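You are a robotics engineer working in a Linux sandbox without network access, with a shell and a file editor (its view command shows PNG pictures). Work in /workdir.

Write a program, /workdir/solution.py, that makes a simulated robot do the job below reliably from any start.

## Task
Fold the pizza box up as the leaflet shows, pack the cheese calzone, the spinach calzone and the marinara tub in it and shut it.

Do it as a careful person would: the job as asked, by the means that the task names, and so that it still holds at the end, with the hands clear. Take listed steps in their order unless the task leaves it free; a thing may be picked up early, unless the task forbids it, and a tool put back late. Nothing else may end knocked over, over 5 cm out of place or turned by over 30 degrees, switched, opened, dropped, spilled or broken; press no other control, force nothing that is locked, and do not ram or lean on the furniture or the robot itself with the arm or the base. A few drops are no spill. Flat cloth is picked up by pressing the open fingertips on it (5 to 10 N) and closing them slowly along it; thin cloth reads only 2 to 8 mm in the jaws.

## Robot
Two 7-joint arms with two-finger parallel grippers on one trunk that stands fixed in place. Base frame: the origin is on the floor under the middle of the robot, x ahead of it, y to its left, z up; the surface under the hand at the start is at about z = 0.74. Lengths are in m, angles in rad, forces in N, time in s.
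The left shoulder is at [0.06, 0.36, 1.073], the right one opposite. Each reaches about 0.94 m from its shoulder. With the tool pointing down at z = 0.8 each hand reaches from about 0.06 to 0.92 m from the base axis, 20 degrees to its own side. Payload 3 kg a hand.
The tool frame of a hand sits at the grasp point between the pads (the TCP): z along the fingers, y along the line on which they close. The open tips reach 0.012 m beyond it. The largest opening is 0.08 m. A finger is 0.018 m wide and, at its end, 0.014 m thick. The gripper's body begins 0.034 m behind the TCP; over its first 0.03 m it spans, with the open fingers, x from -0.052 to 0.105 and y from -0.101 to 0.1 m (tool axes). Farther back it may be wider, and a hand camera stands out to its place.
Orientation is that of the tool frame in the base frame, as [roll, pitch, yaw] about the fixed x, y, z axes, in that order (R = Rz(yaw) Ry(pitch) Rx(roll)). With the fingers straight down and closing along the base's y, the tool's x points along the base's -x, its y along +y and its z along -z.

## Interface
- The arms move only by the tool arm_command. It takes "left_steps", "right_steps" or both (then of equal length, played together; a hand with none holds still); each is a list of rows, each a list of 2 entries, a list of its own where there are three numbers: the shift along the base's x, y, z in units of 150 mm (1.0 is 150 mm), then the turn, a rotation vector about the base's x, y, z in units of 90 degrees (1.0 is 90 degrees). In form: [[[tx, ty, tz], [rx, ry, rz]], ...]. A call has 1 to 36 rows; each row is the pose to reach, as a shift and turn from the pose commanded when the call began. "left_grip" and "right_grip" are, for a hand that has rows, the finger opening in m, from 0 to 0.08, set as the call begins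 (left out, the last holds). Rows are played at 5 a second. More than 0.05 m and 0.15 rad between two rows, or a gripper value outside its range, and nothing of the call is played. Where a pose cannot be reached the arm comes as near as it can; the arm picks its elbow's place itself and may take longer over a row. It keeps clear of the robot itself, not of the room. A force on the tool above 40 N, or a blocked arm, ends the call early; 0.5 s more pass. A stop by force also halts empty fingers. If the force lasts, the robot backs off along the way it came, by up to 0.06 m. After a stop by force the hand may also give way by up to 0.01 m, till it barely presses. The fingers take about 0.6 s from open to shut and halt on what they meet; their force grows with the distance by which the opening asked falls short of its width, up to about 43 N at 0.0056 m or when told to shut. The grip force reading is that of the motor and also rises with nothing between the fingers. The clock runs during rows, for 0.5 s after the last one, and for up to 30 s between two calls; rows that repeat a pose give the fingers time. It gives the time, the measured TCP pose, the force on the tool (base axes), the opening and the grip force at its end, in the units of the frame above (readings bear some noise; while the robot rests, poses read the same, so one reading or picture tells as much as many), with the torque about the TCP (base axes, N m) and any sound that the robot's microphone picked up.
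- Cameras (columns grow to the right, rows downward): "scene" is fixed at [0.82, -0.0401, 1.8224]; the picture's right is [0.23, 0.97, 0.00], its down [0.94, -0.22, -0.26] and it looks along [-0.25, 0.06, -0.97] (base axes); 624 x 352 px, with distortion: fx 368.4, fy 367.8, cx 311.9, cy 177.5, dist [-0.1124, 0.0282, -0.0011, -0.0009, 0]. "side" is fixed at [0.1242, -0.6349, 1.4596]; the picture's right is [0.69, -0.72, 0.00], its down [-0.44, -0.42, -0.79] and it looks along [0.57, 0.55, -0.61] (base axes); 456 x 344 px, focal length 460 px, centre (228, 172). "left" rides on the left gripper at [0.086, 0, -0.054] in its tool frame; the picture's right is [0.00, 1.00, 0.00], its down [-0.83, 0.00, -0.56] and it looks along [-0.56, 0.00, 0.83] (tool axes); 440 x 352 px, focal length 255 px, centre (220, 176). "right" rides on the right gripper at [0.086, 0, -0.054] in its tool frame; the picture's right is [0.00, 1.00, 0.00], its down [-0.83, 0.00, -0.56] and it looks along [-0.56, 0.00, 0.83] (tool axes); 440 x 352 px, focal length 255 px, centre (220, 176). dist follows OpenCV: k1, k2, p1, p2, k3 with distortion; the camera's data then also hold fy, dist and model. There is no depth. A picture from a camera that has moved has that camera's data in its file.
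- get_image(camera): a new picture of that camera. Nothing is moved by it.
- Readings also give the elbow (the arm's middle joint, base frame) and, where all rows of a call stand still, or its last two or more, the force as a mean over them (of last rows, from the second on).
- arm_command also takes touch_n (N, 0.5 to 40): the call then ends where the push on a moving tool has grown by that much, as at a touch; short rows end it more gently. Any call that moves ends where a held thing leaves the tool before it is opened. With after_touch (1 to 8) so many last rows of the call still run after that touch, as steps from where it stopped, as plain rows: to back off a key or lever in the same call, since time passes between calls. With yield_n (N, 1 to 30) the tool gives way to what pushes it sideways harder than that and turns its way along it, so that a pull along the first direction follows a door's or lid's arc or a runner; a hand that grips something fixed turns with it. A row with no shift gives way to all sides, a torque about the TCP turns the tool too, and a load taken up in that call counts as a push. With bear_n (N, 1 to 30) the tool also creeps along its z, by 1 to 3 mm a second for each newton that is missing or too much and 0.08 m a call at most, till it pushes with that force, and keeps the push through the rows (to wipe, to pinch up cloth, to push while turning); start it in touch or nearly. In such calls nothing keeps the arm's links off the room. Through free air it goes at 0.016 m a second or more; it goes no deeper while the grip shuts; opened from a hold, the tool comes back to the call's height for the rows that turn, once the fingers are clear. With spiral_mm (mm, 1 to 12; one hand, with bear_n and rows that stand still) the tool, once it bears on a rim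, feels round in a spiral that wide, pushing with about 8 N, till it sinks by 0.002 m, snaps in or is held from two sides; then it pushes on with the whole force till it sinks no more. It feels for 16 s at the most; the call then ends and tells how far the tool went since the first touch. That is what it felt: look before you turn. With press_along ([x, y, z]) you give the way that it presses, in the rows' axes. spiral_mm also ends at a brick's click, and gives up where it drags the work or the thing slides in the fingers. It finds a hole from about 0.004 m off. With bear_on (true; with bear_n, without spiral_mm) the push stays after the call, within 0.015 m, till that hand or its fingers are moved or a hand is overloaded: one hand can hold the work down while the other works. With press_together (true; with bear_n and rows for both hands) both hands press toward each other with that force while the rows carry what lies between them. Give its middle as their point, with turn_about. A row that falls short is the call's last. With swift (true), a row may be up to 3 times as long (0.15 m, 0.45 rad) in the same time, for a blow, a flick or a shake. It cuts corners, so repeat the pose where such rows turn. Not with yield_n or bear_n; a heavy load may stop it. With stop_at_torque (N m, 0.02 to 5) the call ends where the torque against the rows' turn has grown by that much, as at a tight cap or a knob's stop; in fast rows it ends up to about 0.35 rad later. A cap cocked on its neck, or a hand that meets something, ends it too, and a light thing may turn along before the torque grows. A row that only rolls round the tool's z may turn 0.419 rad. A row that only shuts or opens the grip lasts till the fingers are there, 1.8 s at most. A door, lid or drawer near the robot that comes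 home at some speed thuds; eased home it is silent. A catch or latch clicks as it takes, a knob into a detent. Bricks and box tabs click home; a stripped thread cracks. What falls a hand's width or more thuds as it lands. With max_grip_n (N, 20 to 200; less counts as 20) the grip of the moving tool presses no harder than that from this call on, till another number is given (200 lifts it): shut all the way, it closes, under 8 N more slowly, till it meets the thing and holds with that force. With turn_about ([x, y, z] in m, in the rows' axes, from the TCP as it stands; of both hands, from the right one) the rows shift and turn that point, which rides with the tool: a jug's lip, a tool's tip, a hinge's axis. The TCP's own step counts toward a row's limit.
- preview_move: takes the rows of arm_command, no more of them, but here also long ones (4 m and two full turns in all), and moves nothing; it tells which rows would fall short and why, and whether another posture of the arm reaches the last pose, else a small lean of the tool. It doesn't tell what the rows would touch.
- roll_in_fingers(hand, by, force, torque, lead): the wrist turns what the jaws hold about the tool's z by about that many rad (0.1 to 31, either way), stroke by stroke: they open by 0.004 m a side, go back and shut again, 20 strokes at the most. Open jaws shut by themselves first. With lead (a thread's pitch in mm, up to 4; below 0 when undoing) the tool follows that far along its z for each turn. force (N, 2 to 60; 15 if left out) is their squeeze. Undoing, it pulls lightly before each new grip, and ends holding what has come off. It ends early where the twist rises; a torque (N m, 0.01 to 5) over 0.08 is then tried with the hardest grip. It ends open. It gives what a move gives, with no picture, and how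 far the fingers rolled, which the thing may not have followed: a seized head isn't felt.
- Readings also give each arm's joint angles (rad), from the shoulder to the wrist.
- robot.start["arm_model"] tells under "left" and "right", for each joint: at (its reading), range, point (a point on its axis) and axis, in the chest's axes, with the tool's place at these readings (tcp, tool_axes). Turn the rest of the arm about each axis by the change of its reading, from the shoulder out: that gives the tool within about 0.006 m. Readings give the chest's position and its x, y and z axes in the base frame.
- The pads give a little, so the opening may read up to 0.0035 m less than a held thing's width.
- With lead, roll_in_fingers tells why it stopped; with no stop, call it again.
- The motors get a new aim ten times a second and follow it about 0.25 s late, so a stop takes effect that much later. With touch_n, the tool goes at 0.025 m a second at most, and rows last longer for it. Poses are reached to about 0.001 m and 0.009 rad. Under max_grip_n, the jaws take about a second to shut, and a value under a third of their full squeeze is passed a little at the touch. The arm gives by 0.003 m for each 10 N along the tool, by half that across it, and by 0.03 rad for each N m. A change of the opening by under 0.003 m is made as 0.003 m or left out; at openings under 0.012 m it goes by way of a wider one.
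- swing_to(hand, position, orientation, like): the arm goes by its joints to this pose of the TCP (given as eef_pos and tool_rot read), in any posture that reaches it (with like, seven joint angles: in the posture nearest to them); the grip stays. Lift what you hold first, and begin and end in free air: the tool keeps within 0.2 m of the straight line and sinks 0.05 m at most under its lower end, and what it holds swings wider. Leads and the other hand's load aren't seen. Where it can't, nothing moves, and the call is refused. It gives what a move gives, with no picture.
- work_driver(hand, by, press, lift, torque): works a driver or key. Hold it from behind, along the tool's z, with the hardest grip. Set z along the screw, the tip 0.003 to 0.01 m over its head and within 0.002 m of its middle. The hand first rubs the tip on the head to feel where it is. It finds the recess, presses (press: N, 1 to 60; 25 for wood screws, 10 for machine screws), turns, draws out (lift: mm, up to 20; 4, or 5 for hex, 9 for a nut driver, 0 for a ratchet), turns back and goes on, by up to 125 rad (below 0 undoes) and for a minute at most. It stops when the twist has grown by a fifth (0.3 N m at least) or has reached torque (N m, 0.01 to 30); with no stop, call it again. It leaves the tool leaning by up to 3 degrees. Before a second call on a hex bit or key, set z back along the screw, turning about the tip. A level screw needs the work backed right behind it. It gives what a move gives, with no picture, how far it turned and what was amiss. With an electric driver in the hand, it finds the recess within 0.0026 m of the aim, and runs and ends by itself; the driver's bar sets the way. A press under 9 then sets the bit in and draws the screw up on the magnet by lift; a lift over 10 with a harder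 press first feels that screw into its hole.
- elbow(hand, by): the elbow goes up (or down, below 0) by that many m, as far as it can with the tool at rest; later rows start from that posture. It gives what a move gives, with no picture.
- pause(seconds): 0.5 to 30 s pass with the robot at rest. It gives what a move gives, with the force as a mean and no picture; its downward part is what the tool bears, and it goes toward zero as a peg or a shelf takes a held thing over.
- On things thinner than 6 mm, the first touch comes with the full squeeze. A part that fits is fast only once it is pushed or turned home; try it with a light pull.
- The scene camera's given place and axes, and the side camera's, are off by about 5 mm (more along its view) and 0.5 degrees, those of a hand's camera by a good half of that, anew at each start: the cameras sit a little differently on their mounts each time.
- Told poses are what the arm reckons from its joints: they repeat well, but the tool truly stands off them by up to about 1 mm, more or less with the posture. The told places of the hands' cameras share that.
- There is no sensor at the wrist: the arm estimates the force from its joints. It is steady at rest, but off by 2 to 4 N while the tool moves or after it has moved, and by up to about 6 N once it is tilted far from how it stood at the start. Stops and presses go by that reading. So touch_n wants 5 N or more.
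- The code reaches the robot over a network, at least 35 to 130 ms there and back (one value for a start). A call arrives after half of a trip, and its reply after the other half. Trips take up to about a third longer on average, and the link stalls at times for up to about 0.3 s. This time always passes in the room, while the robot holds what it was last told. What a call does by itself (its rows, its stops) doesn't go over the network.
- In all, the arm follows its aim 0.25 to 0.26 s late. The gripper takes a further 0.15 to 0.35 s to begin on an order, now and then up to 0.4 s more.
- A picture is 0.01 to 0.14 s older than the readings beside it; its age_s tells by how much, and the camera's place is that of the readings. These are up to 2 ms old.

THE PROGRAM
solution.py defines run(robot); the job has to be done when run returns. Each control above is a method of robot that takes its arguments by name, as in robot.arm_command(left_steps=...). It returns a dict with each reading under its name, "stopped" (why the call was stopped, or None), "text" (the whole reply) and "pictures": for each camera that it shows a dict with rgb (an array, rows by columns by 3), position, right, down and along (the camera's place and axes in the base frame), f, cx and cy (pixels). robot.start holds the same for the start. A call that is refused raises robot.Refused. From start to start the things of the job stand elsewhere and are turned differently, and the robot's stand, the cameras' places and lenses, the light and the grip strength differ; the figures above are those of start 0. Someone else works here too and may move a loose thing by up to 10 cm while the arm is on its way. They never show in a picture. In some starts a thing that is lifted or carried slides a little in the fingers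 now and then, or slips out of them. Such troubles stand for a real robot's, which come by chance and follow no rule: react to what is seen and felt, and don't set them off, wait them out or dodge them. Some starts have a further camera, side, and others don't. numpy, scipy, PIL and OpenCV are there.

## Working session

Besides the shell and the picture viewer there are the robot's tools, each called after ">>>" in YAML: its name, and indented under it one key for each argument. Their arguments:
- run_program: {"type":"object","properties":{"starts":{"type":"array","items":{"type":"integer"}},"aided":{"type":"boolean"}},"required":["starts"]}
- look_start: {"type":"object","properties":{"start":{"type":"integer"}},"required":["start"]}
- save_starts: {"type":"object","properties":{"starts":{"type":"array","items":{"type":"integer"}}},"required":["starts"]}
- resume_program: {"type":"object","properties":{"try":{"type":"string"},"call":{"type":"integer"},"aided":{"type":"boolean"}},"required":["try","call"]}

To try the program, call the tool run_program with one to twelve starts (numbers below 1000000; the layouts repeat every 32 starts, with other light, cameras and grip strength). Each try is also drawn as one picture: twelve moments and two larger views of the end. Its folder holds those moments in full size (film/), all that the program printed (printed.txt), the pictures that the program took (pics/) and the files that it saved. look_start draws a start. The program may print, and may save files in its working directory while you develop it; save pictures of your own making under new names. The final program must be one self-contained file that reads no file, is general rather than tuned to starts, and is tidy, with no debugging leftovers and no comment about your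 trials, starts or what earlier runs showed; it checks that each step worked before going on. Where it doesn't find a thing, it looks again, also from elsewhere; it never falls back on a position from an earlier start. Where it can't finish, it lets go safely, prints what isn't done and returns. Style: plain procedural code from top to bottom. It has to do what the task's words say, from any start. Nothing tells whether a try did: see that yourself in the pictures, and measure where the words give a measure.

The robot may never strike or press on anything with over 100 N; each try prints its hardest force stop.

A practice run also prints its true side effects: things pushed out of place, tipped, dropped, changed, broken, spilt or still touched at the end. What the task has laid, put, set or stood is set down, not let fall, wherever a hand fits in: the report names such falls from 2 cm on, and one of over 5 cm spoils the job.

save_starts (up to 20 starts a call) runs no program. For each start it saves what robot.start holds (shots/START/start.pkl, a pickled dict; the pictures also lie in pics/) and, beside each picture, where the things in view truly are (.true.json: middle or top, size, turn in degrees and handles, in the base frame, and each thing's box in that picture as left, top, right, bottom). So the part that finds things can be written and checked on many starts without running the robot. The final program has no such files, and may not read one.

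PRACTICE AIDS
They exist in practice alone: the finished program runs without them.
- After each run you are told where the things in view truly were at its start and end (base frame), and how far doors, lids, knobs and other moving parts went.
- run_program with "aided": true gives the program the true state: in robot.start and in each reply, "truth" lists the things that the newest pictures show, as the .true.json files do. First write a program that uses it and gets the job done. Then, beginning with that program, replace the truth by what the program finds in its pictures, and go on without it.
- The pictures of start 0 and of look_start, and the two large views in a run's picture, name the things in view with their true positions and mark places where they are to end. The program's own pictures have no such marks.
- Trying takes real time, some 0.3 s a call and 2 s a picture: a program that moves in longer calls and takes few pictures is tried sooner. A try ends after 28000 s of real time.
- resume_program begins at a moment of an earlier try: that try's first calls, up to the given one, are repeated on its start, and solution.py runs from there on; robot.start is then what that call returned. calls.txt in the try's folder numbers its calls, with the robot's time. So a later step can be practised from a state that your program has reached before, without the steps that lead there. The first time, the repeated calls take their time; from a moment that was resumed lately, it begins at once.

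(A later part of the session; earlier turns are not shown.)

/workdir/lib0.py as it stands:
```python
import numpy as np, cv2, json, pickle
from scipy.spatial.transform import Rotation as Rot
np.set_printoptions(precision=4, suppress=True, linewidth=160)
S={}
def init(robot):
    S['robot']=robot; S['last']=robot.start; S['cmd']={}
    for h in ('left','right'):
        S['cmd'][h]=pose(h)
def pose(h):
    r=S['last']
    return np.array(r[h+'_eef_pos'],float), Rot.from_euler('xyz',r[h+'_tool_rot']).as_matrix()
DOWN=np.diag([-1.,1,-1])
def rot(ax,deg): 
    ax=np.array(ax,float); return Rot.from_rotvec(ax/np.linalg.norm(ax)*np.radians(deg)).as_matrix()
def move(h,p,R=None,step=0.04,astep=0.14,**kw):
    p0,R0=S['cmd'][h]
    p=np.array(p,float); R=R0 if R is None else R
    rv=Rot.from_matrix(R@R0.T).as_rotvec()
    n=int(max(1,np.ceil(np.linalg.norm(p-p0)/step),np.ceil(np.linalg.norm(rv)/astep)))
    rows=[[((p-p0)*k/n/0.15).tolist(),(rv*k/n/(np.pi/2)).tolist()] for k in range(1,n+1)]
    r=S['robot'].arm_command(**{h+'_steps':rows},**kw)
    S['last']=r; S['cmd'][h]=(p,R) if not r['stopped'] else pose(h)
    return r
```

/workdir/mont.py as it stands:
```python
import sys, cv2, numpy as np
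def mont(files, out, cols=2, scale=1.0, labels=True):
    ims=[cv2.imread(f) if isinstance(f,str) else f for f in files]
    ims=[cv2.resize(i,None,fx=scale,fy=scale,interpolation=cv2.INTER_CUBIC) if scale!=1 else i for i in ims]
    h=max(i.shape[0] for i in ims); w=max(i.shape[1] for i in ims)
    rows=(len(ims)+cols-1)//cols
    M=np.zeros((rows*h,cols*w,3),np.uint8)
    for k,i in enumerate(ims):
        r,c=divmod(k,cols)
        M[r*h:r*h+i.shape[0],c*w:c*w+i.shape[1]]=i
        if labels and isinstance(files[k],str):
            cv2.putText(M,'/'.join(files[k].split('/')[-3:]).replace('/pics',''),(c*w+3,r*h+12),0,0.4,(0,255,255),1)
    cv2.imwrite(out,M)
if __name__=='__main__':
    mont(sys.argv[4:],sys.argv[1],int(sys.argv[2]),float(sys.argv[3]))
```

```bash
cd /workdir && ls runs/003_start6 runs/003_start6/*/ && cat runs/003_start6/calls.txt && head -30 runs/003_start6/printed.txt | cut -c1-420; python3 - <<'E'
import glob,cv2,sys
sys.path.insert(0,'/workdir')
from mont import mont
fs=sorted(f for f in glob.glob('/workdir/runs/003_start6/pics/*right.png'))
print(fs)
ims=[cv2.rotate(cv2.imread(f),cv2.ROTATE_180) for f in fs if '000_' not in f]
mont(ims[:6],'/workdir/pics/a.png',3,1.7)
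E
```

```text
runs/003_start6:
calls.txt
film
film.png
pics
printed.txt
solution.py

runs/003_start6/film/:
00_0s.png
01_0s.png
02_6s.png
03_6s.png
04_6s.png
05_6s.png
06_11s.png
07_11s.png
08_11s.png
09_11s.png
10_13s.png
11_13s.png

runs/003_start6/pics/:
000_left.json
000_left.png
000_right.json
000_right.png
000_scene.json
000_scene.png
000_side.json
000_side.png
002_right.json
002_right.png
004_right.json
004_right.png
007_right.json
007_right.png
009_right.json
009_right.png
011_right.json
011_right.png
014_right.json
014_right.png
016_right.json
016_right.png
1 1.7 s arm_command
2 1.8 s get_image
3 4.1 s arm_command
4 4.2 s get_image
5 6.0 s arm_command
6 6.1 s get_image
7 8.0 s arm_command
8 8.1 s get_image
9 9.8 s arm_command
10 9.9 s get_image
11 11.2 s arm_command
12 11.3 s get_image
13 12.5 s arm_command
14 12.5 s get_image
{'name': 'pizza box', 'centre': [0.636, -0.235, 0.741], 'size': [0.183, 0.193, 0.003], 'yaw': -173.0, 'tilt': 0, 'foot_top_z': [0.74, 0.743]}
{'name': 'cheese calzone', 'centre': [0.504, 0.034, 0.753], 'size': [0.104, 0.046, 0.026], 'yaw': -98.0, 'tilt': 0, 'foot_top_z': [0.74, 0.766]}
{'name': 'pizza box inside', 'top': [0.636, -0.237, 0.743], 'size': [0.156, 0.156], 'yaw': -173.0}
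{'name': 'spinach calzone', 'centre': [0.68, 0.045, 0.753], 'size': [0.104, 0.046, 0.026], 'yaw': 29.0, 'tilt': 0, 'foot_top_z': [0.74, 0.766]}
{'name': 'marinara tub', 'centre': [0.72, 0.232, 0.754], 'size': [0.054, 0.054, 0.029], 'yaw': 127.0, 'tilt': 0, 'foot_top_z': [0.74, 0.769]}
{'name': 'pizza box right side', 'centre': [0.519, -0.25, 0.741], 'moves': 'turns', 'axis': [-0.12, 0.99, 0.0], 'pivot': [0.545, -0.247, 0.741], 'now': 0.0, 'shut_open': [90.0, 0.0]}
{'name': 'pizza box right front ear', 'centre': [0.504, -0.128, 0.741], 'handles': [[0.505, -0.105, 0.741]], 'moves': 'turns', 'axis': [0.99, 0.12, 0.0], 'pivot': [0.507, -0.157, 0.741], 'now': -0.0, 'shut_open': [90.0, 0.0]}
{'name': 'pizza box front wall', 'centre': [0.621, -0.113, 0.741], 'moves': 'turns', 'axis': [0.99, 0.12, 0.0], 'pivot': [0.624, -0.139, 0.741], 'now': -0.0, 'shut_open': [90.0, 0.0]}
{'name': 'pizza box wall top', 'centre': [0.617, -0.083, 0.741], 'moves': 'turns', 'axis': [0.99, 0.12, 0.0], 'pivot': [0.618, -0.087, 0.741], 'now': -0.0, 'shut_open': [90.0, 0.0]}
{'name': 'pizza box right back ear', 'centre': [0.534, -0.371, 0.741], 'handles': [[0.541, -0.393, 0.741]], 'moves': 'turns', 'axis': [-0.99, -0.12, 0.0], 'pivot': [0.53, -0.342, 0.741], 'now': 0.0, 'shut_open': [90.0, 0.0]}
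{'name': 'pizza box inner wall', 'centre': [0.614, -0.054, 0.741], 'handles': [[0.611, -0.036, 0.741]], 'moves': 'turns', 'axis': [0.99, 0.12, 0.0], 'pivot': [0.617, -0.08, 0.741], 'now': -0.0, 'shut_open': [90.0, 0.0]}
{'name': 'pizza box back wall', 'centre': [0.651, -0.358, 0.741], 'moves': 'turns', 'axis': [-0.99, -0.12, 0.0], 'pivot': [0.648, -0.331, 0.741], 'now': -0.0, 'shut_open': [90.0, 0.0]}
{'name': 'pizza box left side', 'centre': [0.753, -0.221, 0.741], 'moves': 'turns', 'axis': [0.12, -0.99, 0.0], 'pivot': [0.727, -0.224, 0.741], 'now': 0.0, 'shut_open': [90.0, 0.0]}
{'name': 'pizza box left front ear', 'centre': [0.738, -0.099, 0.741], 'handles': [[0.725, -0.078, 0.741]], 'moves': 'turns', 'axis': [0.99, 0.12, 0.0], 'pivot': [0.742, -0.128, 0.741], 'now': -0.0, 'shut_open': [90.0, 0.0]}
{'name': 'pizza box left back ear', 'centre': [0.768, -0.342, 0.741], 'handles': [[0.76, -0.366, 0.741]], 'moves': 'turns', 'axis': [-0.99, -0.12, 0.0], 'pivot': [0.765, -0.313, 0.741], 'now': 0.0, 'shut_open': [90.0, 0.0]}
{'name': 'box leaflet', 'centre': [0.893, -0.18, 0.873], 'size': [0.42, 0.193, 0.265], 'yaw': -89.0, 'tilt': 0, 'foot_top_z': [0.74, 1.005]}
t: 1.7
left_eef_pos: [0.5738, 0.1728, 1.0025]
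left_tool_rot: [3.141, 0.0, -3.14]
left_contact_force: [0.3, 0.0, 0.2]
left_ft_torque: [-0.01, -0.06, -0.06]
left_opening: 0.0801
left_finger_force: 0.0
left_joint angles: [0.216, 0.075, 0.136, 2.161, -0.012, 0.906, 0.36]
left_elbow: [0.161, 0.3269, 1.3819]
right_eef_pos: [0.7358, -0.1801, 1.0305]
right_tool_rot: [-3.141, 0.45, -3.138]
right_contact_force: [-0.4, -0.2, -0.3]
right_ft_torque: [-0.1, -0.08, 0.14]
right_opening: 0.0801
['/workdir/runs/003_start6/pics/000_right.png', '/workdir/runs/003_start6/pics/002_right.png', '/workdir/runs/003_start6/pics/004_right.png', '/workdir/runs/003_start6/pics/007_right.png', '/workdir/runs/003_start6/pics/009_right.png', '/workdir/runs/003_start6/pics/011_right.png', '/workdir/runs/003_start6/pics/014_right.png', '/workdir/runs/003_start6/pics/016_right.png']
```

View /workdir/pics/a.png

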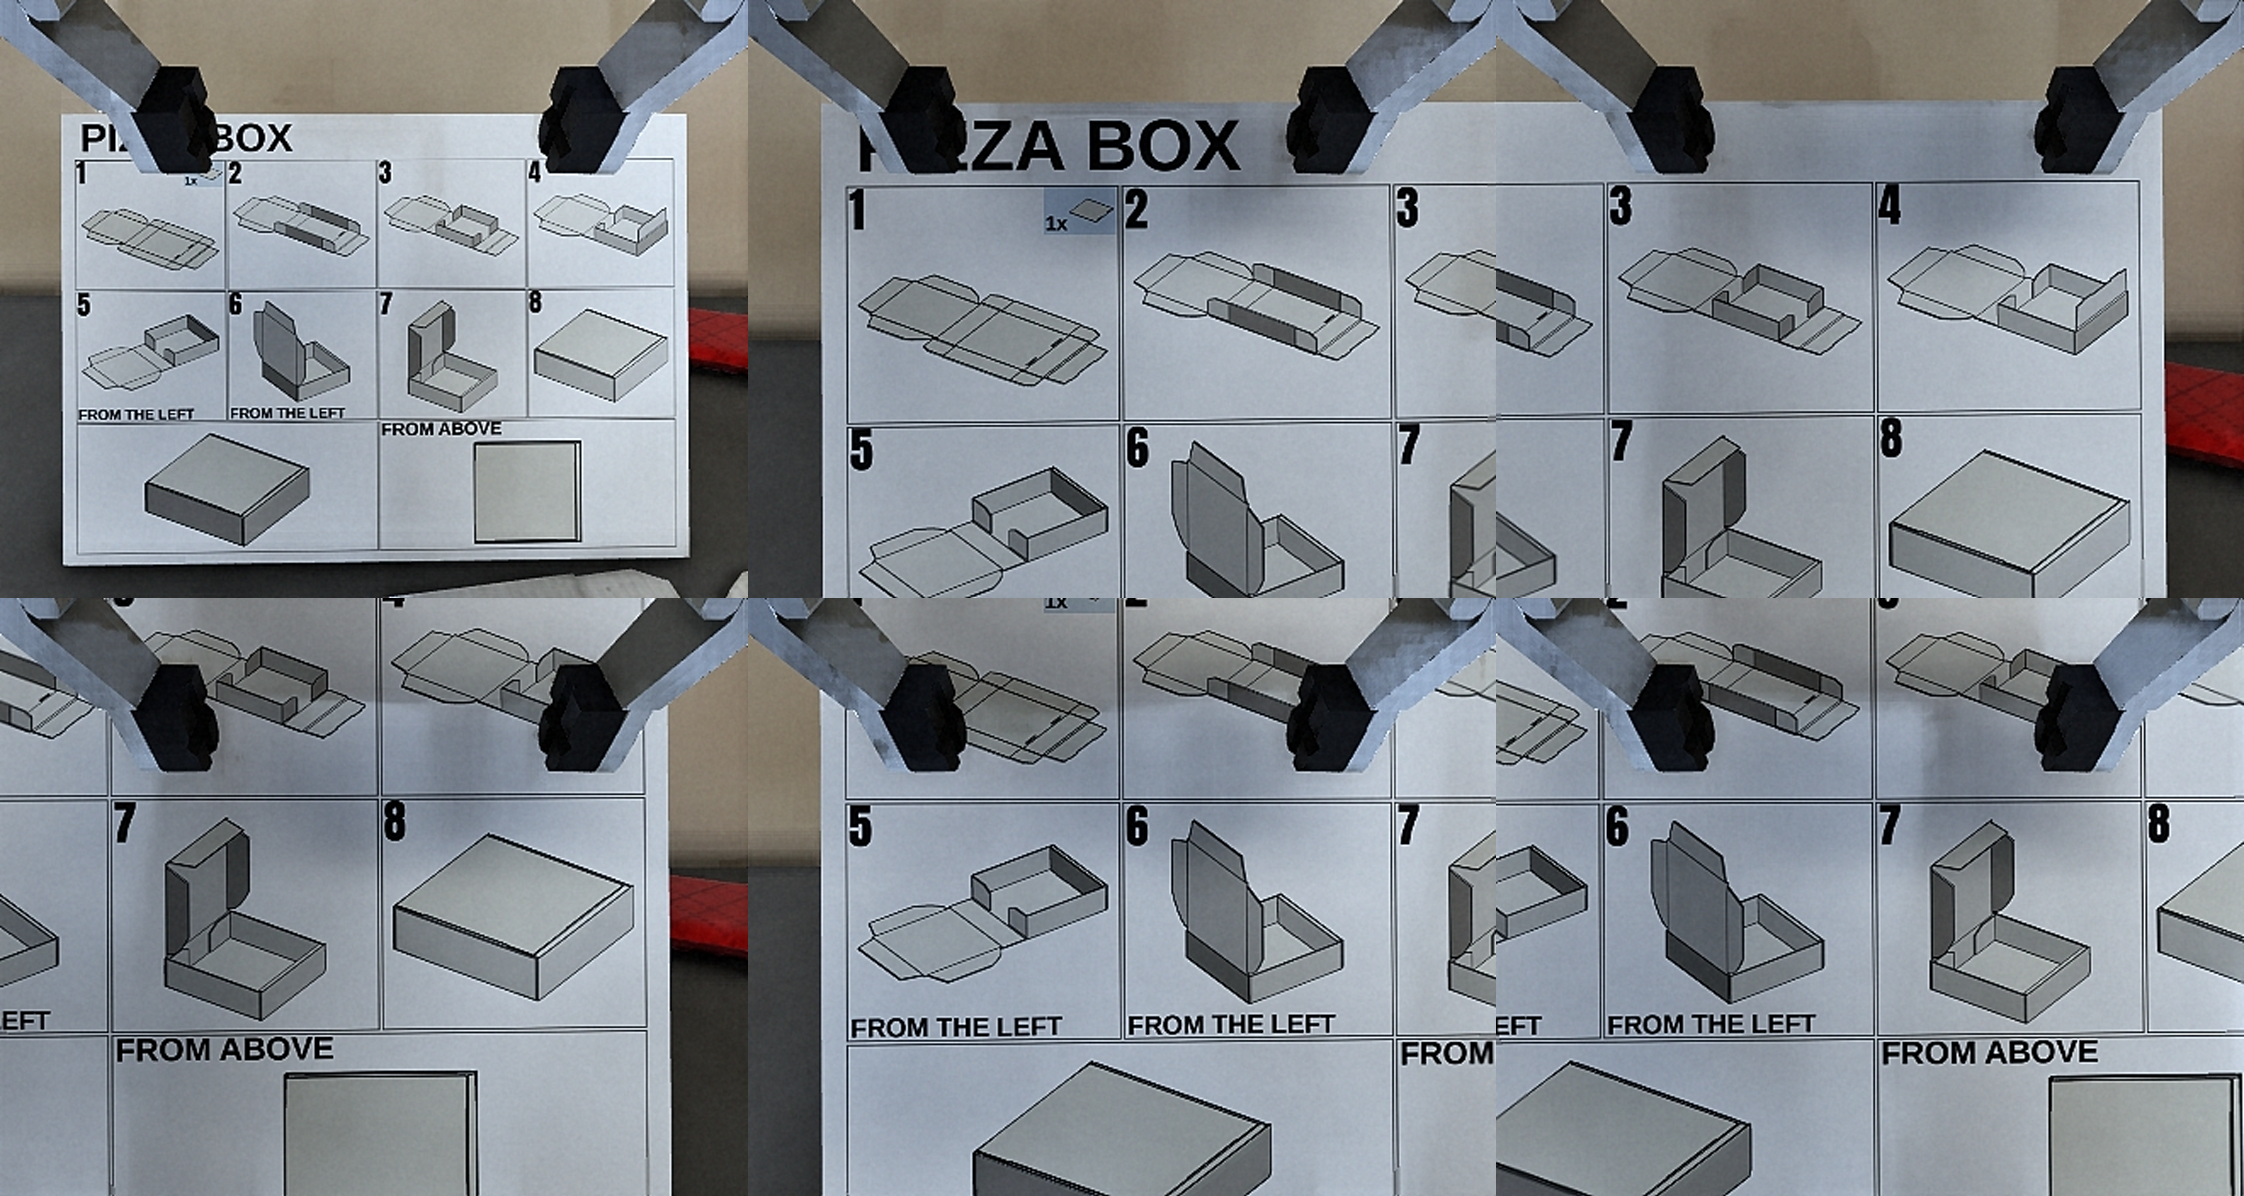

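```bash
cd /workdir && python3 - <<'E'
import json,glob,numpy as np
np.set_printoptions(precision=4,suppress=True)
acc={}
for i in range(32):
    T={}
    for f in glob.glob(f'/workdir/shots/{i}/pics/*.true.json'):
        for t in json.load(open(f))['things']: T[t['name']]=t
    c=np.array(T['pizza box']['centre'])
    # refine yaw from far points
    y0=np.radians(T['pizza box']['yaw']+180)
    num=[];w=[]
    for n in ('lid flap','lid','inner wall','wall top'):
        if 'pizza box '+n in T:
            d=np.array(T['pizza box '+n]['centre'])-c
            a=np.arctan2(d[1],d[0])-np.pi/2-y0
            a=(a+np.pi/2)%np.pi-np.pi/2
            num.append(a);w.append(d@d)
    y=y0+np.average(num,weights=w)
    R=np.array([[np.cos(y),-np.sin(y),0],[np.sin(y),np.cos(y),0],[0,0,1]])
    for n,t in T.items():
        if 'pivot' in t:
            acc.setdefault(n,[]).append(np.r_[R.T@(np.array(t['pivot'])-c),R.T@(np.array(t['centre'])-c),R.T@np.array(t['axis'])])
for n,a in sorted(acc.items()): print(n,len(a),np.mean(a,0)[[0,1,3,4,6,7]], np.std(a,0)[:2])
E
cat lib0.py > solution.py; cat >> solution.py <<'E'
def cam_pose(pos, along, down):
    along=np.array(along,float); along/=np.linalg.norm(along); down=np.array(down,float); down-=along*(down@along); down/=np.linalg.norm(down)
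    C=np.c_[np.cross(down,along),down,along]
    T=np.c_[[0,1,0],[-0.8278,0,-0.561],[-0.561,0,0.8278]]
    R=C@T.T
    return np.array(pos)-R@np.array([0.086,0,-0.054]),R
def run(robot):
    init(robot)
    c=np.array([0.636,-0.235,0.7425]); Rb=rot([0,0,1],7)
    for X,Y,hh in [(0,-0.07,0.42),(0.0,0.12,0.22),(0.0,-0.1,0.22),(0.0,-0.27,0.22)]:
        p,R=cam_pose(c+Rb@[X+0.03,Y,hh],[0,0,-1],Rb@[1,0,0])
        r=move('right',p,R); print(r['right_eef_pos'],p)
        robot.get_image(camera='right')
    move('right',[0.6,-0.15,1.0],DOWN)
    p,R=cam_pose([0.6,0.15,1.06],[0,-1,-0.1],[0,0,1])
    r=robot.swing_to(hand='left',position=p.tolist(),orientation=Rot.from_matrix(R).as_euler('xyz').tolist())
    print(r['text'])
    robot.get_image(camera='left')
    r=move('right',[0.6,-0.1,1.0],rot([0,0,1],-90)@DOWN); print(r['right_eef_pos'],r['right_tool_rot'])
    robot.get_image(camera='left')
    r=move('right',[0.6,-0.0,1.03],rot([0,0,1],-90)@DOWN,right_grip=0.03); print(r['right_eef_pos'],r['right_tool_rot'])
    robot.get_image(camera='left')
    r=move('right',[0.6,-0.1,1.03],rot([0,0,1],-90)@DOWN,right_grip=0.0); print(r['right_eef_pos'],r['right_tool_rot'])
    r=move('right',[0.6,-0.08,1.03],DOWN); print(r['right_eef_pos'],r['right_tool_rot'])
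    robot.get_image(camera='left')
E
```

```text
pizza box back wall 32 [ 0.     -0.0966 -0.     -0.1233 -0.9995 -0.0007] [0.0005 0.0004]
pizza box front wall 31 [0.     0.0966 0.     0.1232 0.9995 0.0008] [0.0003 0.0004]
pizza box inner wall 29 [0.     0.1564 0.0001 0.1826 0.9997 0.0005] [0.0004 0.0004]
pizza box left back ear 23 [ 0.1188 -0.0932  0.1182 -0.1225 -0.9996 -0.0002] [0.0004 0.0004]
pizza box left front ear 15 [0.1187 0.0932 0.1179 0.1225 0.9992 0.0015] [0.0004 0.0005]
pizza box left lid wing 8 [ 0.087  -0.2412  0.1079 -0.2448  0.0011 -0.9994] [0.0007 0.0003]
pizza box left side 27 [ 0.0915  0.      0.1182 -0.      0.0008 -0.9993] [0.0004 0.0004]
pizza box lid 27 [-0.     -0.1495  0.0001 -0.2413 -0.9999 -0.0007] [0.0005 0.0004]
pizza box lid flap 5 [ 0.0002 -0.3326  0.     -0.3546 -0.9996  0.0005] [0.0003 0.0004]
pizza box right back ear 32 [-0.1187 -0.0932 -0.1181 -0.1224 -0.9995 -0.0007] [0.0005 0.0004]
pizza box right front ear 28 [-0.1188  0.0931 -0.118   0.1225  0.9996  0.0007] [0.0005 0.0004]
pizza box right lid wing 30 [-0.0869 -0.2414 -0.1079 -0.2449 -0.0009  0.9996] [0.0006 0.0004]
pizza box right side 32 [-0.0914 -0.0001 -0.1182 -0.     -0.0007  0.9995] [0.0004 0.0004]
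pizza box wall top 29 [0.     0.1496 0.     0.1531 0.9994 0.0005] [0.0004 0.0004]
```

>>> run_program:
  starts: [6]
  aided: true

```text
start 6: the program ran to its end; ended at 23 s after 18 calls; force stops 0; side effects: none; picture: runs/004_start6/film.png
truly, at the start (base frame, m): pizza box middle [0.636, -0.235, 0.741], turned -173.0 degrees; cheese calzone middle [0.504, 0.034, 0.753], turned -98.0 degrees; pizza box inside top [0.636, -0.237, 0.743], turned -173.0 degrees; spinach calzone middle [0.68, 0.045, 0.753], turned 29.0 degrees; marinara tub middle [0.72, 0.232, 0.754], turned 127.0 degrees; pizza box right side middle [0.519, -0.25, 0.741], turned to 0.0 degrees (shut 90.0, open 0.0); pizza box right front ear middle [0.504, -0.128, 0.741], turned to -0.0 degrees (shut 90.0, open 0.0); pizza box front wall middle [0.621, -0.113, 0.741], turned to -0.0 degrees (shut 90.0, open 0.0); pizza box wall top middle [0.617, -0.083, 0.741], turned to -0.0 degrees (shut 90.0, open 0.0); pizza box right back ear middle [0.534, -0.371, 0.741], turned to 0.0 degrees (shut 90.0, open 0.0); pizza box inner wall middle [0.614, -0.054, 0.741], turned to -0.0 degrees (shut 90.0, open 0.0); pizza box back wall middle [0.651, -0.358, 0.741], turned to -0.0 degrees (shut 90.0, open 0.0); pizza box left side middle [0.753, -0.221, 0.741], turned to 0.0 degrees (shut 90.0, open 0.0); pizza box left front ear middle [0.738, -0.099, 0.741], turned to -0.0 degrees (shut 90.0, open 0.0); pizza box left back ear middle [0.768, -0.342, 0.741], turned to 0.0 degrees (shut 90.0, open 0.0); box leaflet middle [0.893, -0.18, 0.873], turned -89.0 degrees
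truly, at the end (base frame, m): pizza box middle [0.636, -0.235, 0.741], turned -173.0 degrees; cheese calzone middle [0.504, 0.034, 0.753], turned -98.0 degrees; pizza box inside top [0.636, -0.237, 0.743], turned -173.0 degrees; spinach calzone middle [0.68, 0.045, 0.753], turned 29.0 degrees; marinara tub middle [0.72, 0.232, 0.754], turned 127.0 degrees; pizza box wall top middle [0.617, -0.083, 0.741], turned to -0.0 degrees (shut 90.0, open 0.0); pizza box inner wall middle [0.614, -0.054, 0.741], turned to -0.0 degrees (shut 90.0, open 0.0); pizza box front wall middle [0.621, -0.113, 0.741], turned to -0.0 degrees (shut 90.0, open 0.0); pizza box right front ear middle [0.504, -0.128, 0.741], turned to -0.0 degrees (shut 90.0, open 0.0); pizza box left front ear middle [0.738, -0.099, 0.741], turned to -0.0 degrees (shut 90.0, open 0.0); pizza box right side middle [0.519, -0.25, 0.741], turned to 0.0 degrees (shut 90.0, open 0.0); pizza box left side middle [0.753, -0.221, 0.741], turned to 0.0 degrees (shut 90.0, open 0.0); box leaflet middle [0.893, -0.18, 0.873], turned -89.0 degrees; pizza box back wall middle [0.651, -0.358, 0.741], turned to -0.0 degrees (shut 90.0, open 0.0); pizza box right back ear middle [0.534, -0.371, 0.741], turned to 0.0 degrees (shut 90.0, open 0.0); pizza box left back ear middle [0.768, -0.342, 0.741], turned to 0.0 degrees (shut 90.0, open 0.0)
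truly, parts that move: pizza box right side turns from 90 (shut) to 0 (open) degrees: 0 at the start, 0 to 0 on the way, 0 at the end; pizza box right front ear turns from 90 (shut) to 0 (open) degrees: -0 at the start, -0 to -0 on the way, -0 at the end; pizza box front wall turns from 90 (shut) to 0 (open) degrees: -0 at the start, -0 to -0 on the way, -0 at the end; pizza box wall top turns from 90 (shut) to 0 (open) degrees: -0 at the start, -0 to -0 on the way, -0 at the end; pizza box right back ear turns from 90 (shut) to 0 (open) degrees: 0 at the start, 0 to 0 on the way, 0 at the end; pizza box inner wall turns from 90 (shut) to 0 (open) degrees: -0 at the start, -0 to -0 on the way, -0 at the end; pizza box back wall turns from 90 (shut) to 0 (open) degrees: -0 at the start, -0 to -0 on the way, -0 at the end; pizza box left side turns from 90 (shut) to 0 (open) degrees: 0 at the start, 0 to 0 on the way, 0 at the end
[0.7054, -0.2926, 1.068] [ 0.7149 -0.2958  1.0696]
[0.6821, -0.1032, 0.8689] [ 0.6917 -0.1073  0.8696]
[0.7091, -0.3222, 0.8686] [ 0.7186 -0.3256  0.8696]
[0.7297, -0.4906, 0.8687] [ 0.7393 -0.4943  0.8696]
t: 14.6
left_eef_pos: [0.6004, 0.0534, 1.0917]
left_tool_rot: [-3.138, 0.874, 1.574]
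left_contact_force: [0.1, -2.0, 1.1]
left_ft_torque: [0.15, -0.09, -0.02]
left_opening: 0.0801
left_finger_force: 0.0
left_joint angles: [0.084, 0.11, 0.271, 2.032, 1.035, 0.953, -1.836]
left_elbow: [0.1712, 0.3292, 1.3782]
right_eef_pos: [0.5905, -0.1466, 0.9984]
right_tool_rot: [3.138, 0.03, 3.133]
right_contact_force: [0.0, -1.6, -0.8]
right_ft_torque: [0.15, 0.01, 0.04]
right_opening: 0.0801
right_finger_force: 0.1
right_joint angles: [0.29, 0.138, 0.098, 2.1, -0.028, 0.878, 0.412]
right_elbow: [0.1771, -0.3171, 1.3749]
chest position: [-0.0, -0.0001, 1.0731]
chest axes: [[1.0, 0.0, 0.0], [0.0, 1.0, 0.0], [0.0, 0.0, 1.0]]
[0.5907, -0.0969, 0.999] [3.14, 0.033, 1.56]
[0.5911, 0.0005, 1.0263] [-3.138, 0.026, 1.561]
[0.5904, -0.0964, 1.0293] [3.14, 0.03, 1.571]
[0.5905, -0.0765, 1.0286] [3.138, 0.026, 3.137]
```

```bash
cd /workdir && cat > vis.py <<'E'
import json,cv2,numpy as np,glob
def loadcam(png):
    c=json.load(open(png[:-4]+'.json')); c['rgb']=cv2.imread(png)[:,:,::-1].copy(); return c
def project(c,P):
    d=np.asarray(P,float)-np.array(c['position'])
    z=d@np.array(c['along']); x=d@np.array(c['right'])/z; y=d@np.array(c['down'])/z
    if 'dist' in c:
        k1,k2,p1,p2,k3=c['dist']; r2=x*x+y*y; g=1+k1*r2+k2*r2*r2+k3*r2**3
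        x,y=x*g+2*p1*x*y+p2*(r2+2*x*x), y*g+p1*(r2+2*y*y)+2*p2*x*y
    return np.stack([c['cx']+c['f']*x,c['cy']+c.get('fy',c['f'])*y],-1)
def ortho(c,o,ex,ey,xr,yr,res):
    xs=np.arange(xr[0],xr[1],res); ys=np.arange(yr[0],yr[1],res)
    X,Y=np.meshgrid(xs,ys)
    P=np.array(o)+X[...,None]*np.array(ex)+Y[...,None]*np.array(ey)
    uv=(project(c,P)-0.5).astype(np.float32)
    return cv2.remap(c['rgb'][:,:,::-1],uv[...,0],uv[...,1],cv2.INTER_CUBIC)
def grid(im,xr,yr,res,step=0.01,lab=2):
    im=im.copy(); ov=im.copy()
    for k in range(int(np.ceil(xr[0]/step)),int(xr[1]/step)+1):
        u=int(round((k*step-xr[0])/res)); cv2.line(ov,(u,0),(u,im.shape[0]),(0,255,0) if k%5 else (0,0,255),1)
        if k%lab==0: cv2.putText(im,str(int(round(k*step*1000))),(u+1,10),0,0.35,(0,255,255),1);cv2.putText(ov,str(int(round(k*step*1000))),(u+1,10),0,0.35,(0,255,255),1)
    for k in range(int(np.ceil(yr[0]/step)),int(yr[1]/step)+1):
        u=int(round((k*step-yr[0])/res)); cv2.line(ov,(0,u),(im.shape[1],u),(0,255,0) if k%5 else (0,0,255),1)
        if k%lab==0: cv2.putText(im,str(int(round(k*step*1000))),(1,u-1),0,0.35,(0,255,255),1);cv2.putText(ov,str(int(round(k*step*1000))),(1,u-1),0,0.35,(0,255,255),1)
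    return cv2.addWeighted(im,0.75,ov,0.25,0)
E
python3 - <<'E'
from vis import *
from mont import mont
fs=sorted(glob.glob('runs/004_start6/pics/*_right.png'))[1:]
a=np.radians(7.0); eX=np.array([np.cos(a),np.sin(a),0]); eY=np.array([-np.sin(a),np.cos(a),0])
ims=[]
for f,xr in zip(fs[1:],[(0.0,0.24),(-0.21,0.03),(-0.40,-0.16)]):
    c=loadcam(f); yr=(-0.16,0.16)
    ims.append(grid(ortho(c,[0.636,-0.235,0.7428],eY,eX,xr,yr,0.00033),xr,yr,0.00033))
mont(ims[::-1],'pics/a.png',3)
fs=sorted(glob.glob('runs/004_start6/pics/*_left.png'))[1:]
mont([cv2.rotate(cv2.imread(f),cv2.ROTATE_180) for f in fs],'pics/b.png',2,2)
E
```

```text
(no output)
```

View /workdir/pics/a.png

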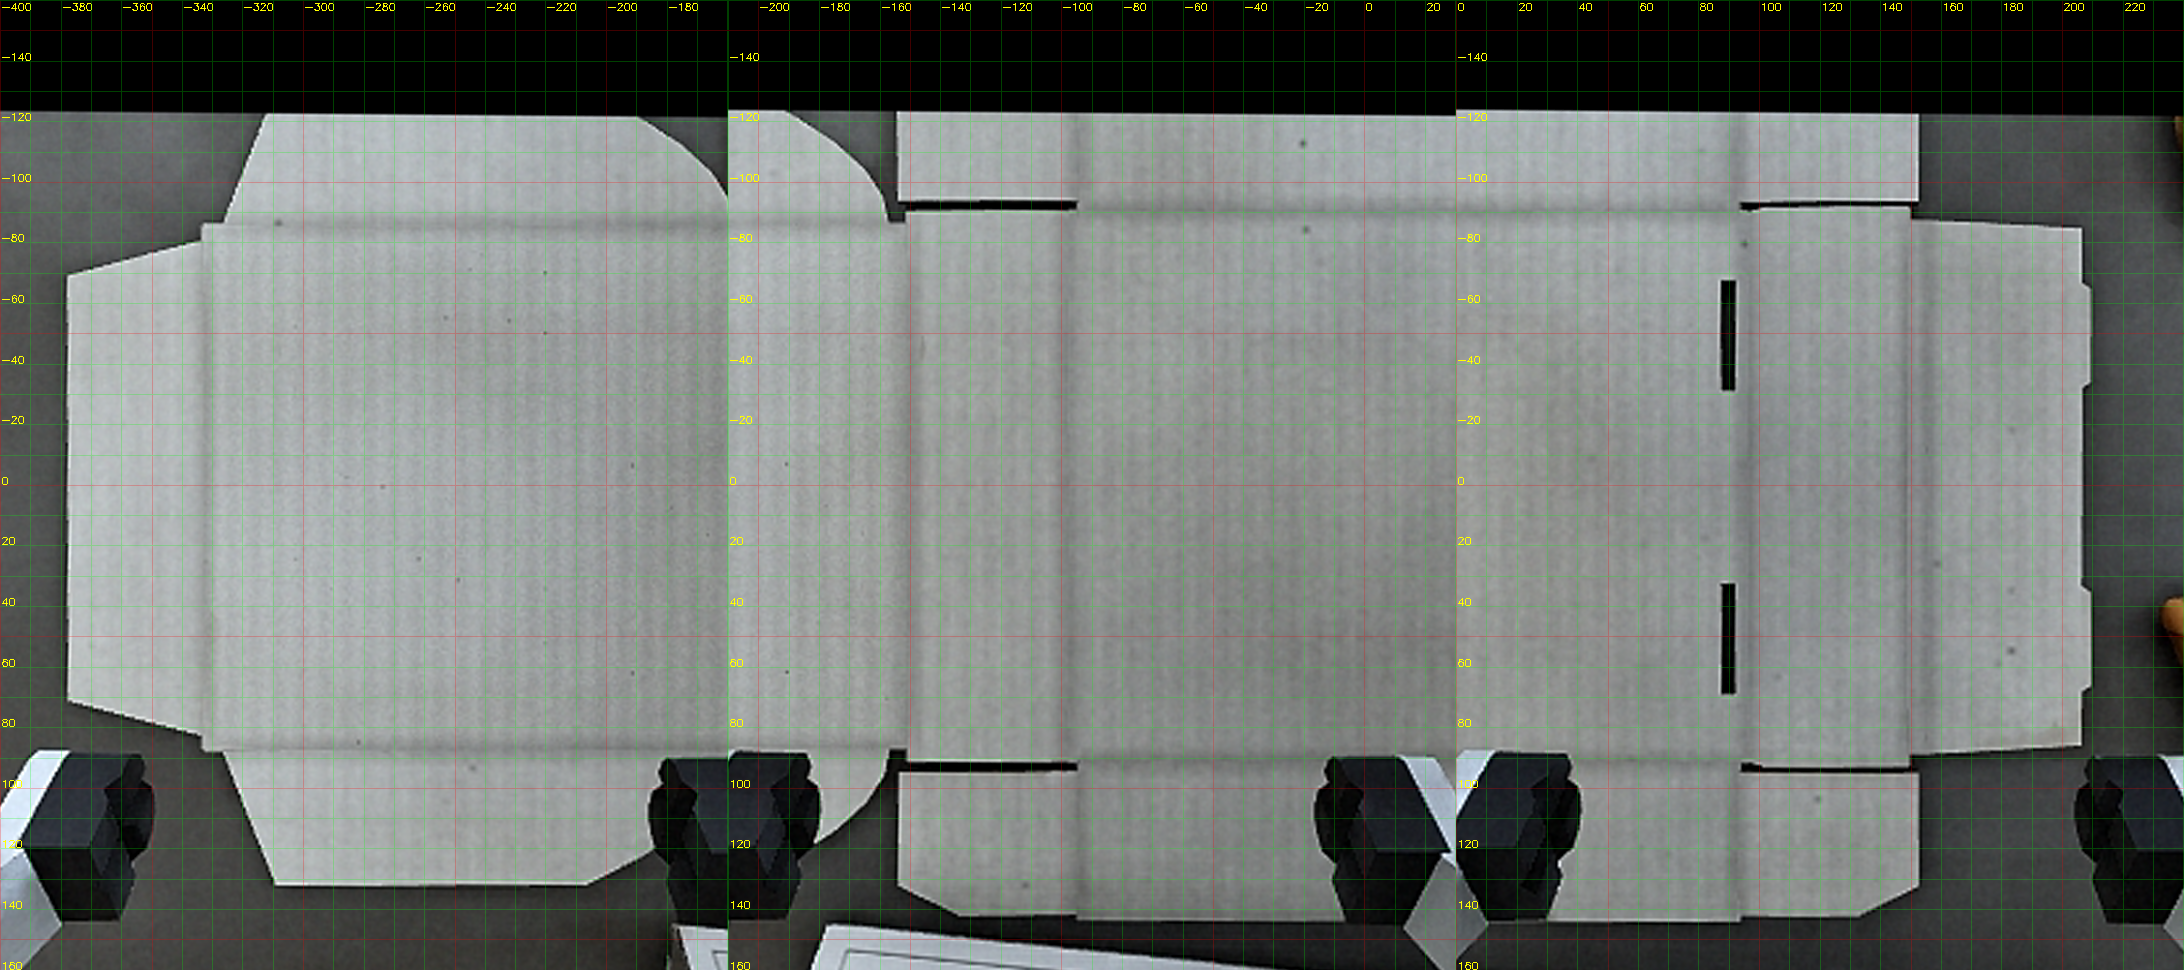

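View /workdir/pics/b.png

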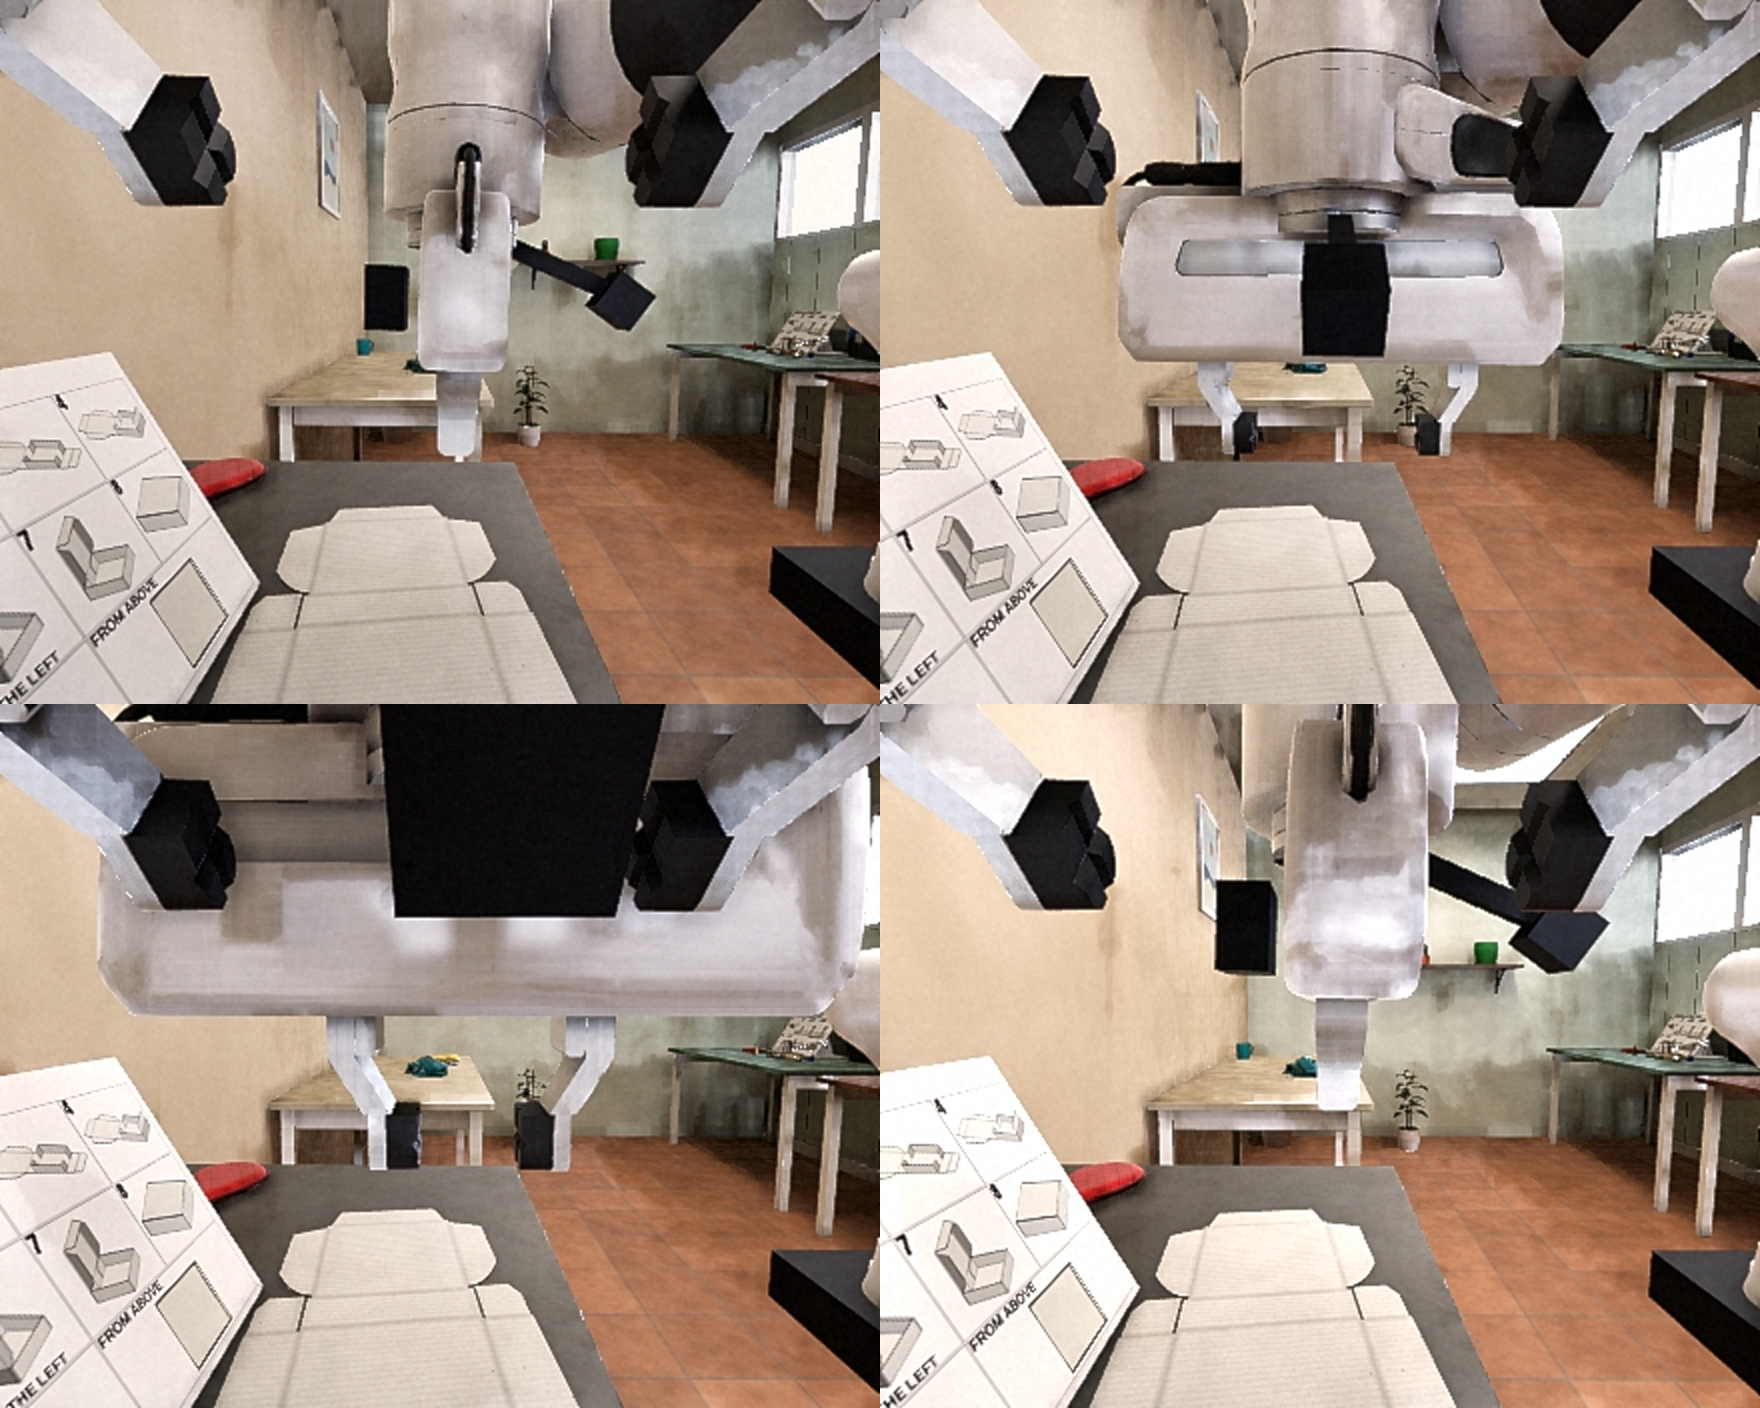

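```bash
cd /workdir
cat > lib0.py <<'E'
import numpy as np, cv2, json, pickle
from scipy.spatial.transform import Rotation as Rot
np.set_printoptions(precision=4, suppress=True, linewidth=160)
S={}
A=np.array
def init(robot):
    S['robot']=robot; S['last']=robot.start; S['cmd']={}; S['T']={}; S['n']=0
    for h in ('left','right'):
        S['cmd'][h]=pose(h)
    note(robot.start)
def note(r):
    for t in r.get('truth',[]): S['T'][t['name']]=t
def pose(h):
    r=S['last']
    return np.array(r[h+'_eef_pos'],float), Rot.from_euler('xyz',r[h+'_tool_rot']).as_matrix()
DOWN=np.diag([-1.,1,-1])
def rot(ax,deg): 
    ax=np.array(ax,float); return Rot.from_rotvec(ax/np.linalg.norm(ax)*np.radians(deg)).as_matrix()
def RX(d): return rot([1,0,0],d)
def RY(d): return rot([0,1,0],d)
def RZ(d): return rot([0,0,1],d)
def setbox():
    b=S['T']['pizza box']; c=A(b['centre']); y=b['yaw']+180
    S['o']=A([c[0],c[1],0.74]); S['R']=RZ(y)
def W(p,R=None):
    q=S['o']+S['R']@(A(p,float)/1000)
    return q if R is None else (q,S['R']@R)
def B(h):
    p,R=pose(h); return (S['R'].T@(p-S['o'])*1000).round(1)
def F(h): return (S['R'].T@A(S['last'][h+'_contact_force'])).round(1)
def ang(R0,R1): return np.linalg.norm(Rot.from_matrix(R1@R0.T).as_rotvec())
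def play(paths,step=0.04,astep=0.14,tag='',**kw):
    n=max(len(v) for v in paths.values()); seq={h:[] for h in paths}; cur={h:S['cmd'][h] for h in paths}
    for k in range(n):
        tg={h:v[min(k,len(v)-1)] for h,v in paths.items()}
        m=int(max([1]+[np.ceil(max(np.linalg.norm(tg[h][0]-cur[h][0])/step,ang(cur[h][1],tg[h][1])/astep)) for h in paths]))
        for h in paths:
            p0,R0=cur[h]; p,R=tg[h]; rv=Rot.from_matrix(R@R0.T).as_rotvec()
            seq[h]+=[(p0+(p-p0)*j/m,Rot.from_rotvec(rv*j/m).as_matrix()@R0) for j in range(1,m+1)]
        cur=tg
    N=len(next(iter(seq.values())))
    for i in range(0,N,36):
        args={}
        for h in paths:
            p0,R0=S['cmd'][h]
            args[h+'_steps']=[[((p-p0)/0.15).tolist(),(Rot.from_matrix(R@R0.T).as_rotvec()/(np.pi/2)).tolist()] for p,R in seq[h][i:i+36]]
        r=S['robot'].arm_command(**args,**kw); S['last']=r; S['n']+=1
        extra=[l for l in r['text'].split('\n') if not l.startswith(('t:','left','right','chest'))]
        for h in paths:
            tgt=seq[h][min(i+35,N-1)]; m=pose(h); err=np.linalg.norm(m[0]-tgt[0])
            S['cmd'][h]=m if (r['stopped'] or extra or 'bear_n' in kw or 'yield_n' in kw) else tgt
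            print(f"[{S['n']}] {tag} {h[0]} at",B(h),'F',F(h),'T',(S['R'].T@A(r[h+'_ft_torque'])).round(2),'op',r[h+'_opening'],r[h+'_finger_force'],'err %.1fmm %.1fdeg'%(err*1000,np.degrees(ang(m[1],tgt[1]))),r['stopped'] or '',extra or '')
        if r['stopped']: break
    return r
def move(h,pR,**kw): return play({h:[pR]},**kw)
def look(cam='side'):
    r=S['robot'].get_image(camera=cam); note(r); S['n']+=1
    print(f"[{S['n']}] look",{t['name'][10:]:t['now'] for t in r.get('truth',[]) if 'now' in t and abs(t['now'])>0.4},[(t['centre'],t['yaw'],t['tilt']) for t in r.get('truth',[]) if t['name']=='pizza box'])
    return r
E
cat lib0.py > solution.py; cat >> solution.py <<'E'
def run(robot):
    init(robot); setbox()
    RL=RX(-20)@RZ(-80)@DOWN; RR=RZ(90)@DOWN
    play({'left':[W([10,75,150],RL)],'right':[W([-150,-60,150],RR)]},left_grip=0.0,right_grip=0.03)
    play({'left':[W([10,75,25],RL)],'right':[W([-135,-60,22],RR)]})
    move('left',W([10,75,5],RL),touch_n=6)
    move('left',S['cmd']['left'],bear_n=15,bear_on=True)
    move('right',W([-135,-60,22],RR))
    look('side'); look('right')
    # outer finger's pad at X=-150
    move('right',W([-135,-60,22],RR),right_grip=0.0)
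    move('right',W([-165,-60,22],RR))
    move('right',W([-165,-60,5],RR),touch_n=5)
    z=B('right')[2]
    move('right',W([-165,-60,z+1.5],RR))
    move('right',W([-150,-60,z+1.5],RR),touch_n=5,step=0.002)
    x=B('right')[0]
    look('right')
    for a in (3,6,10,15,20,30,40,50,60):
        t=np.radians(a)
        move('right',W([x+0.7+52*(1-np.cos(t)),-60,z+1.5+52*np.sin(t)],RR),step=0.004,tag=str(a))
        if a in (6,20,40,60): look('side')
    move('right',W([-190,-60,60],RR)); look('side')
E
```

```text
(no output)
```

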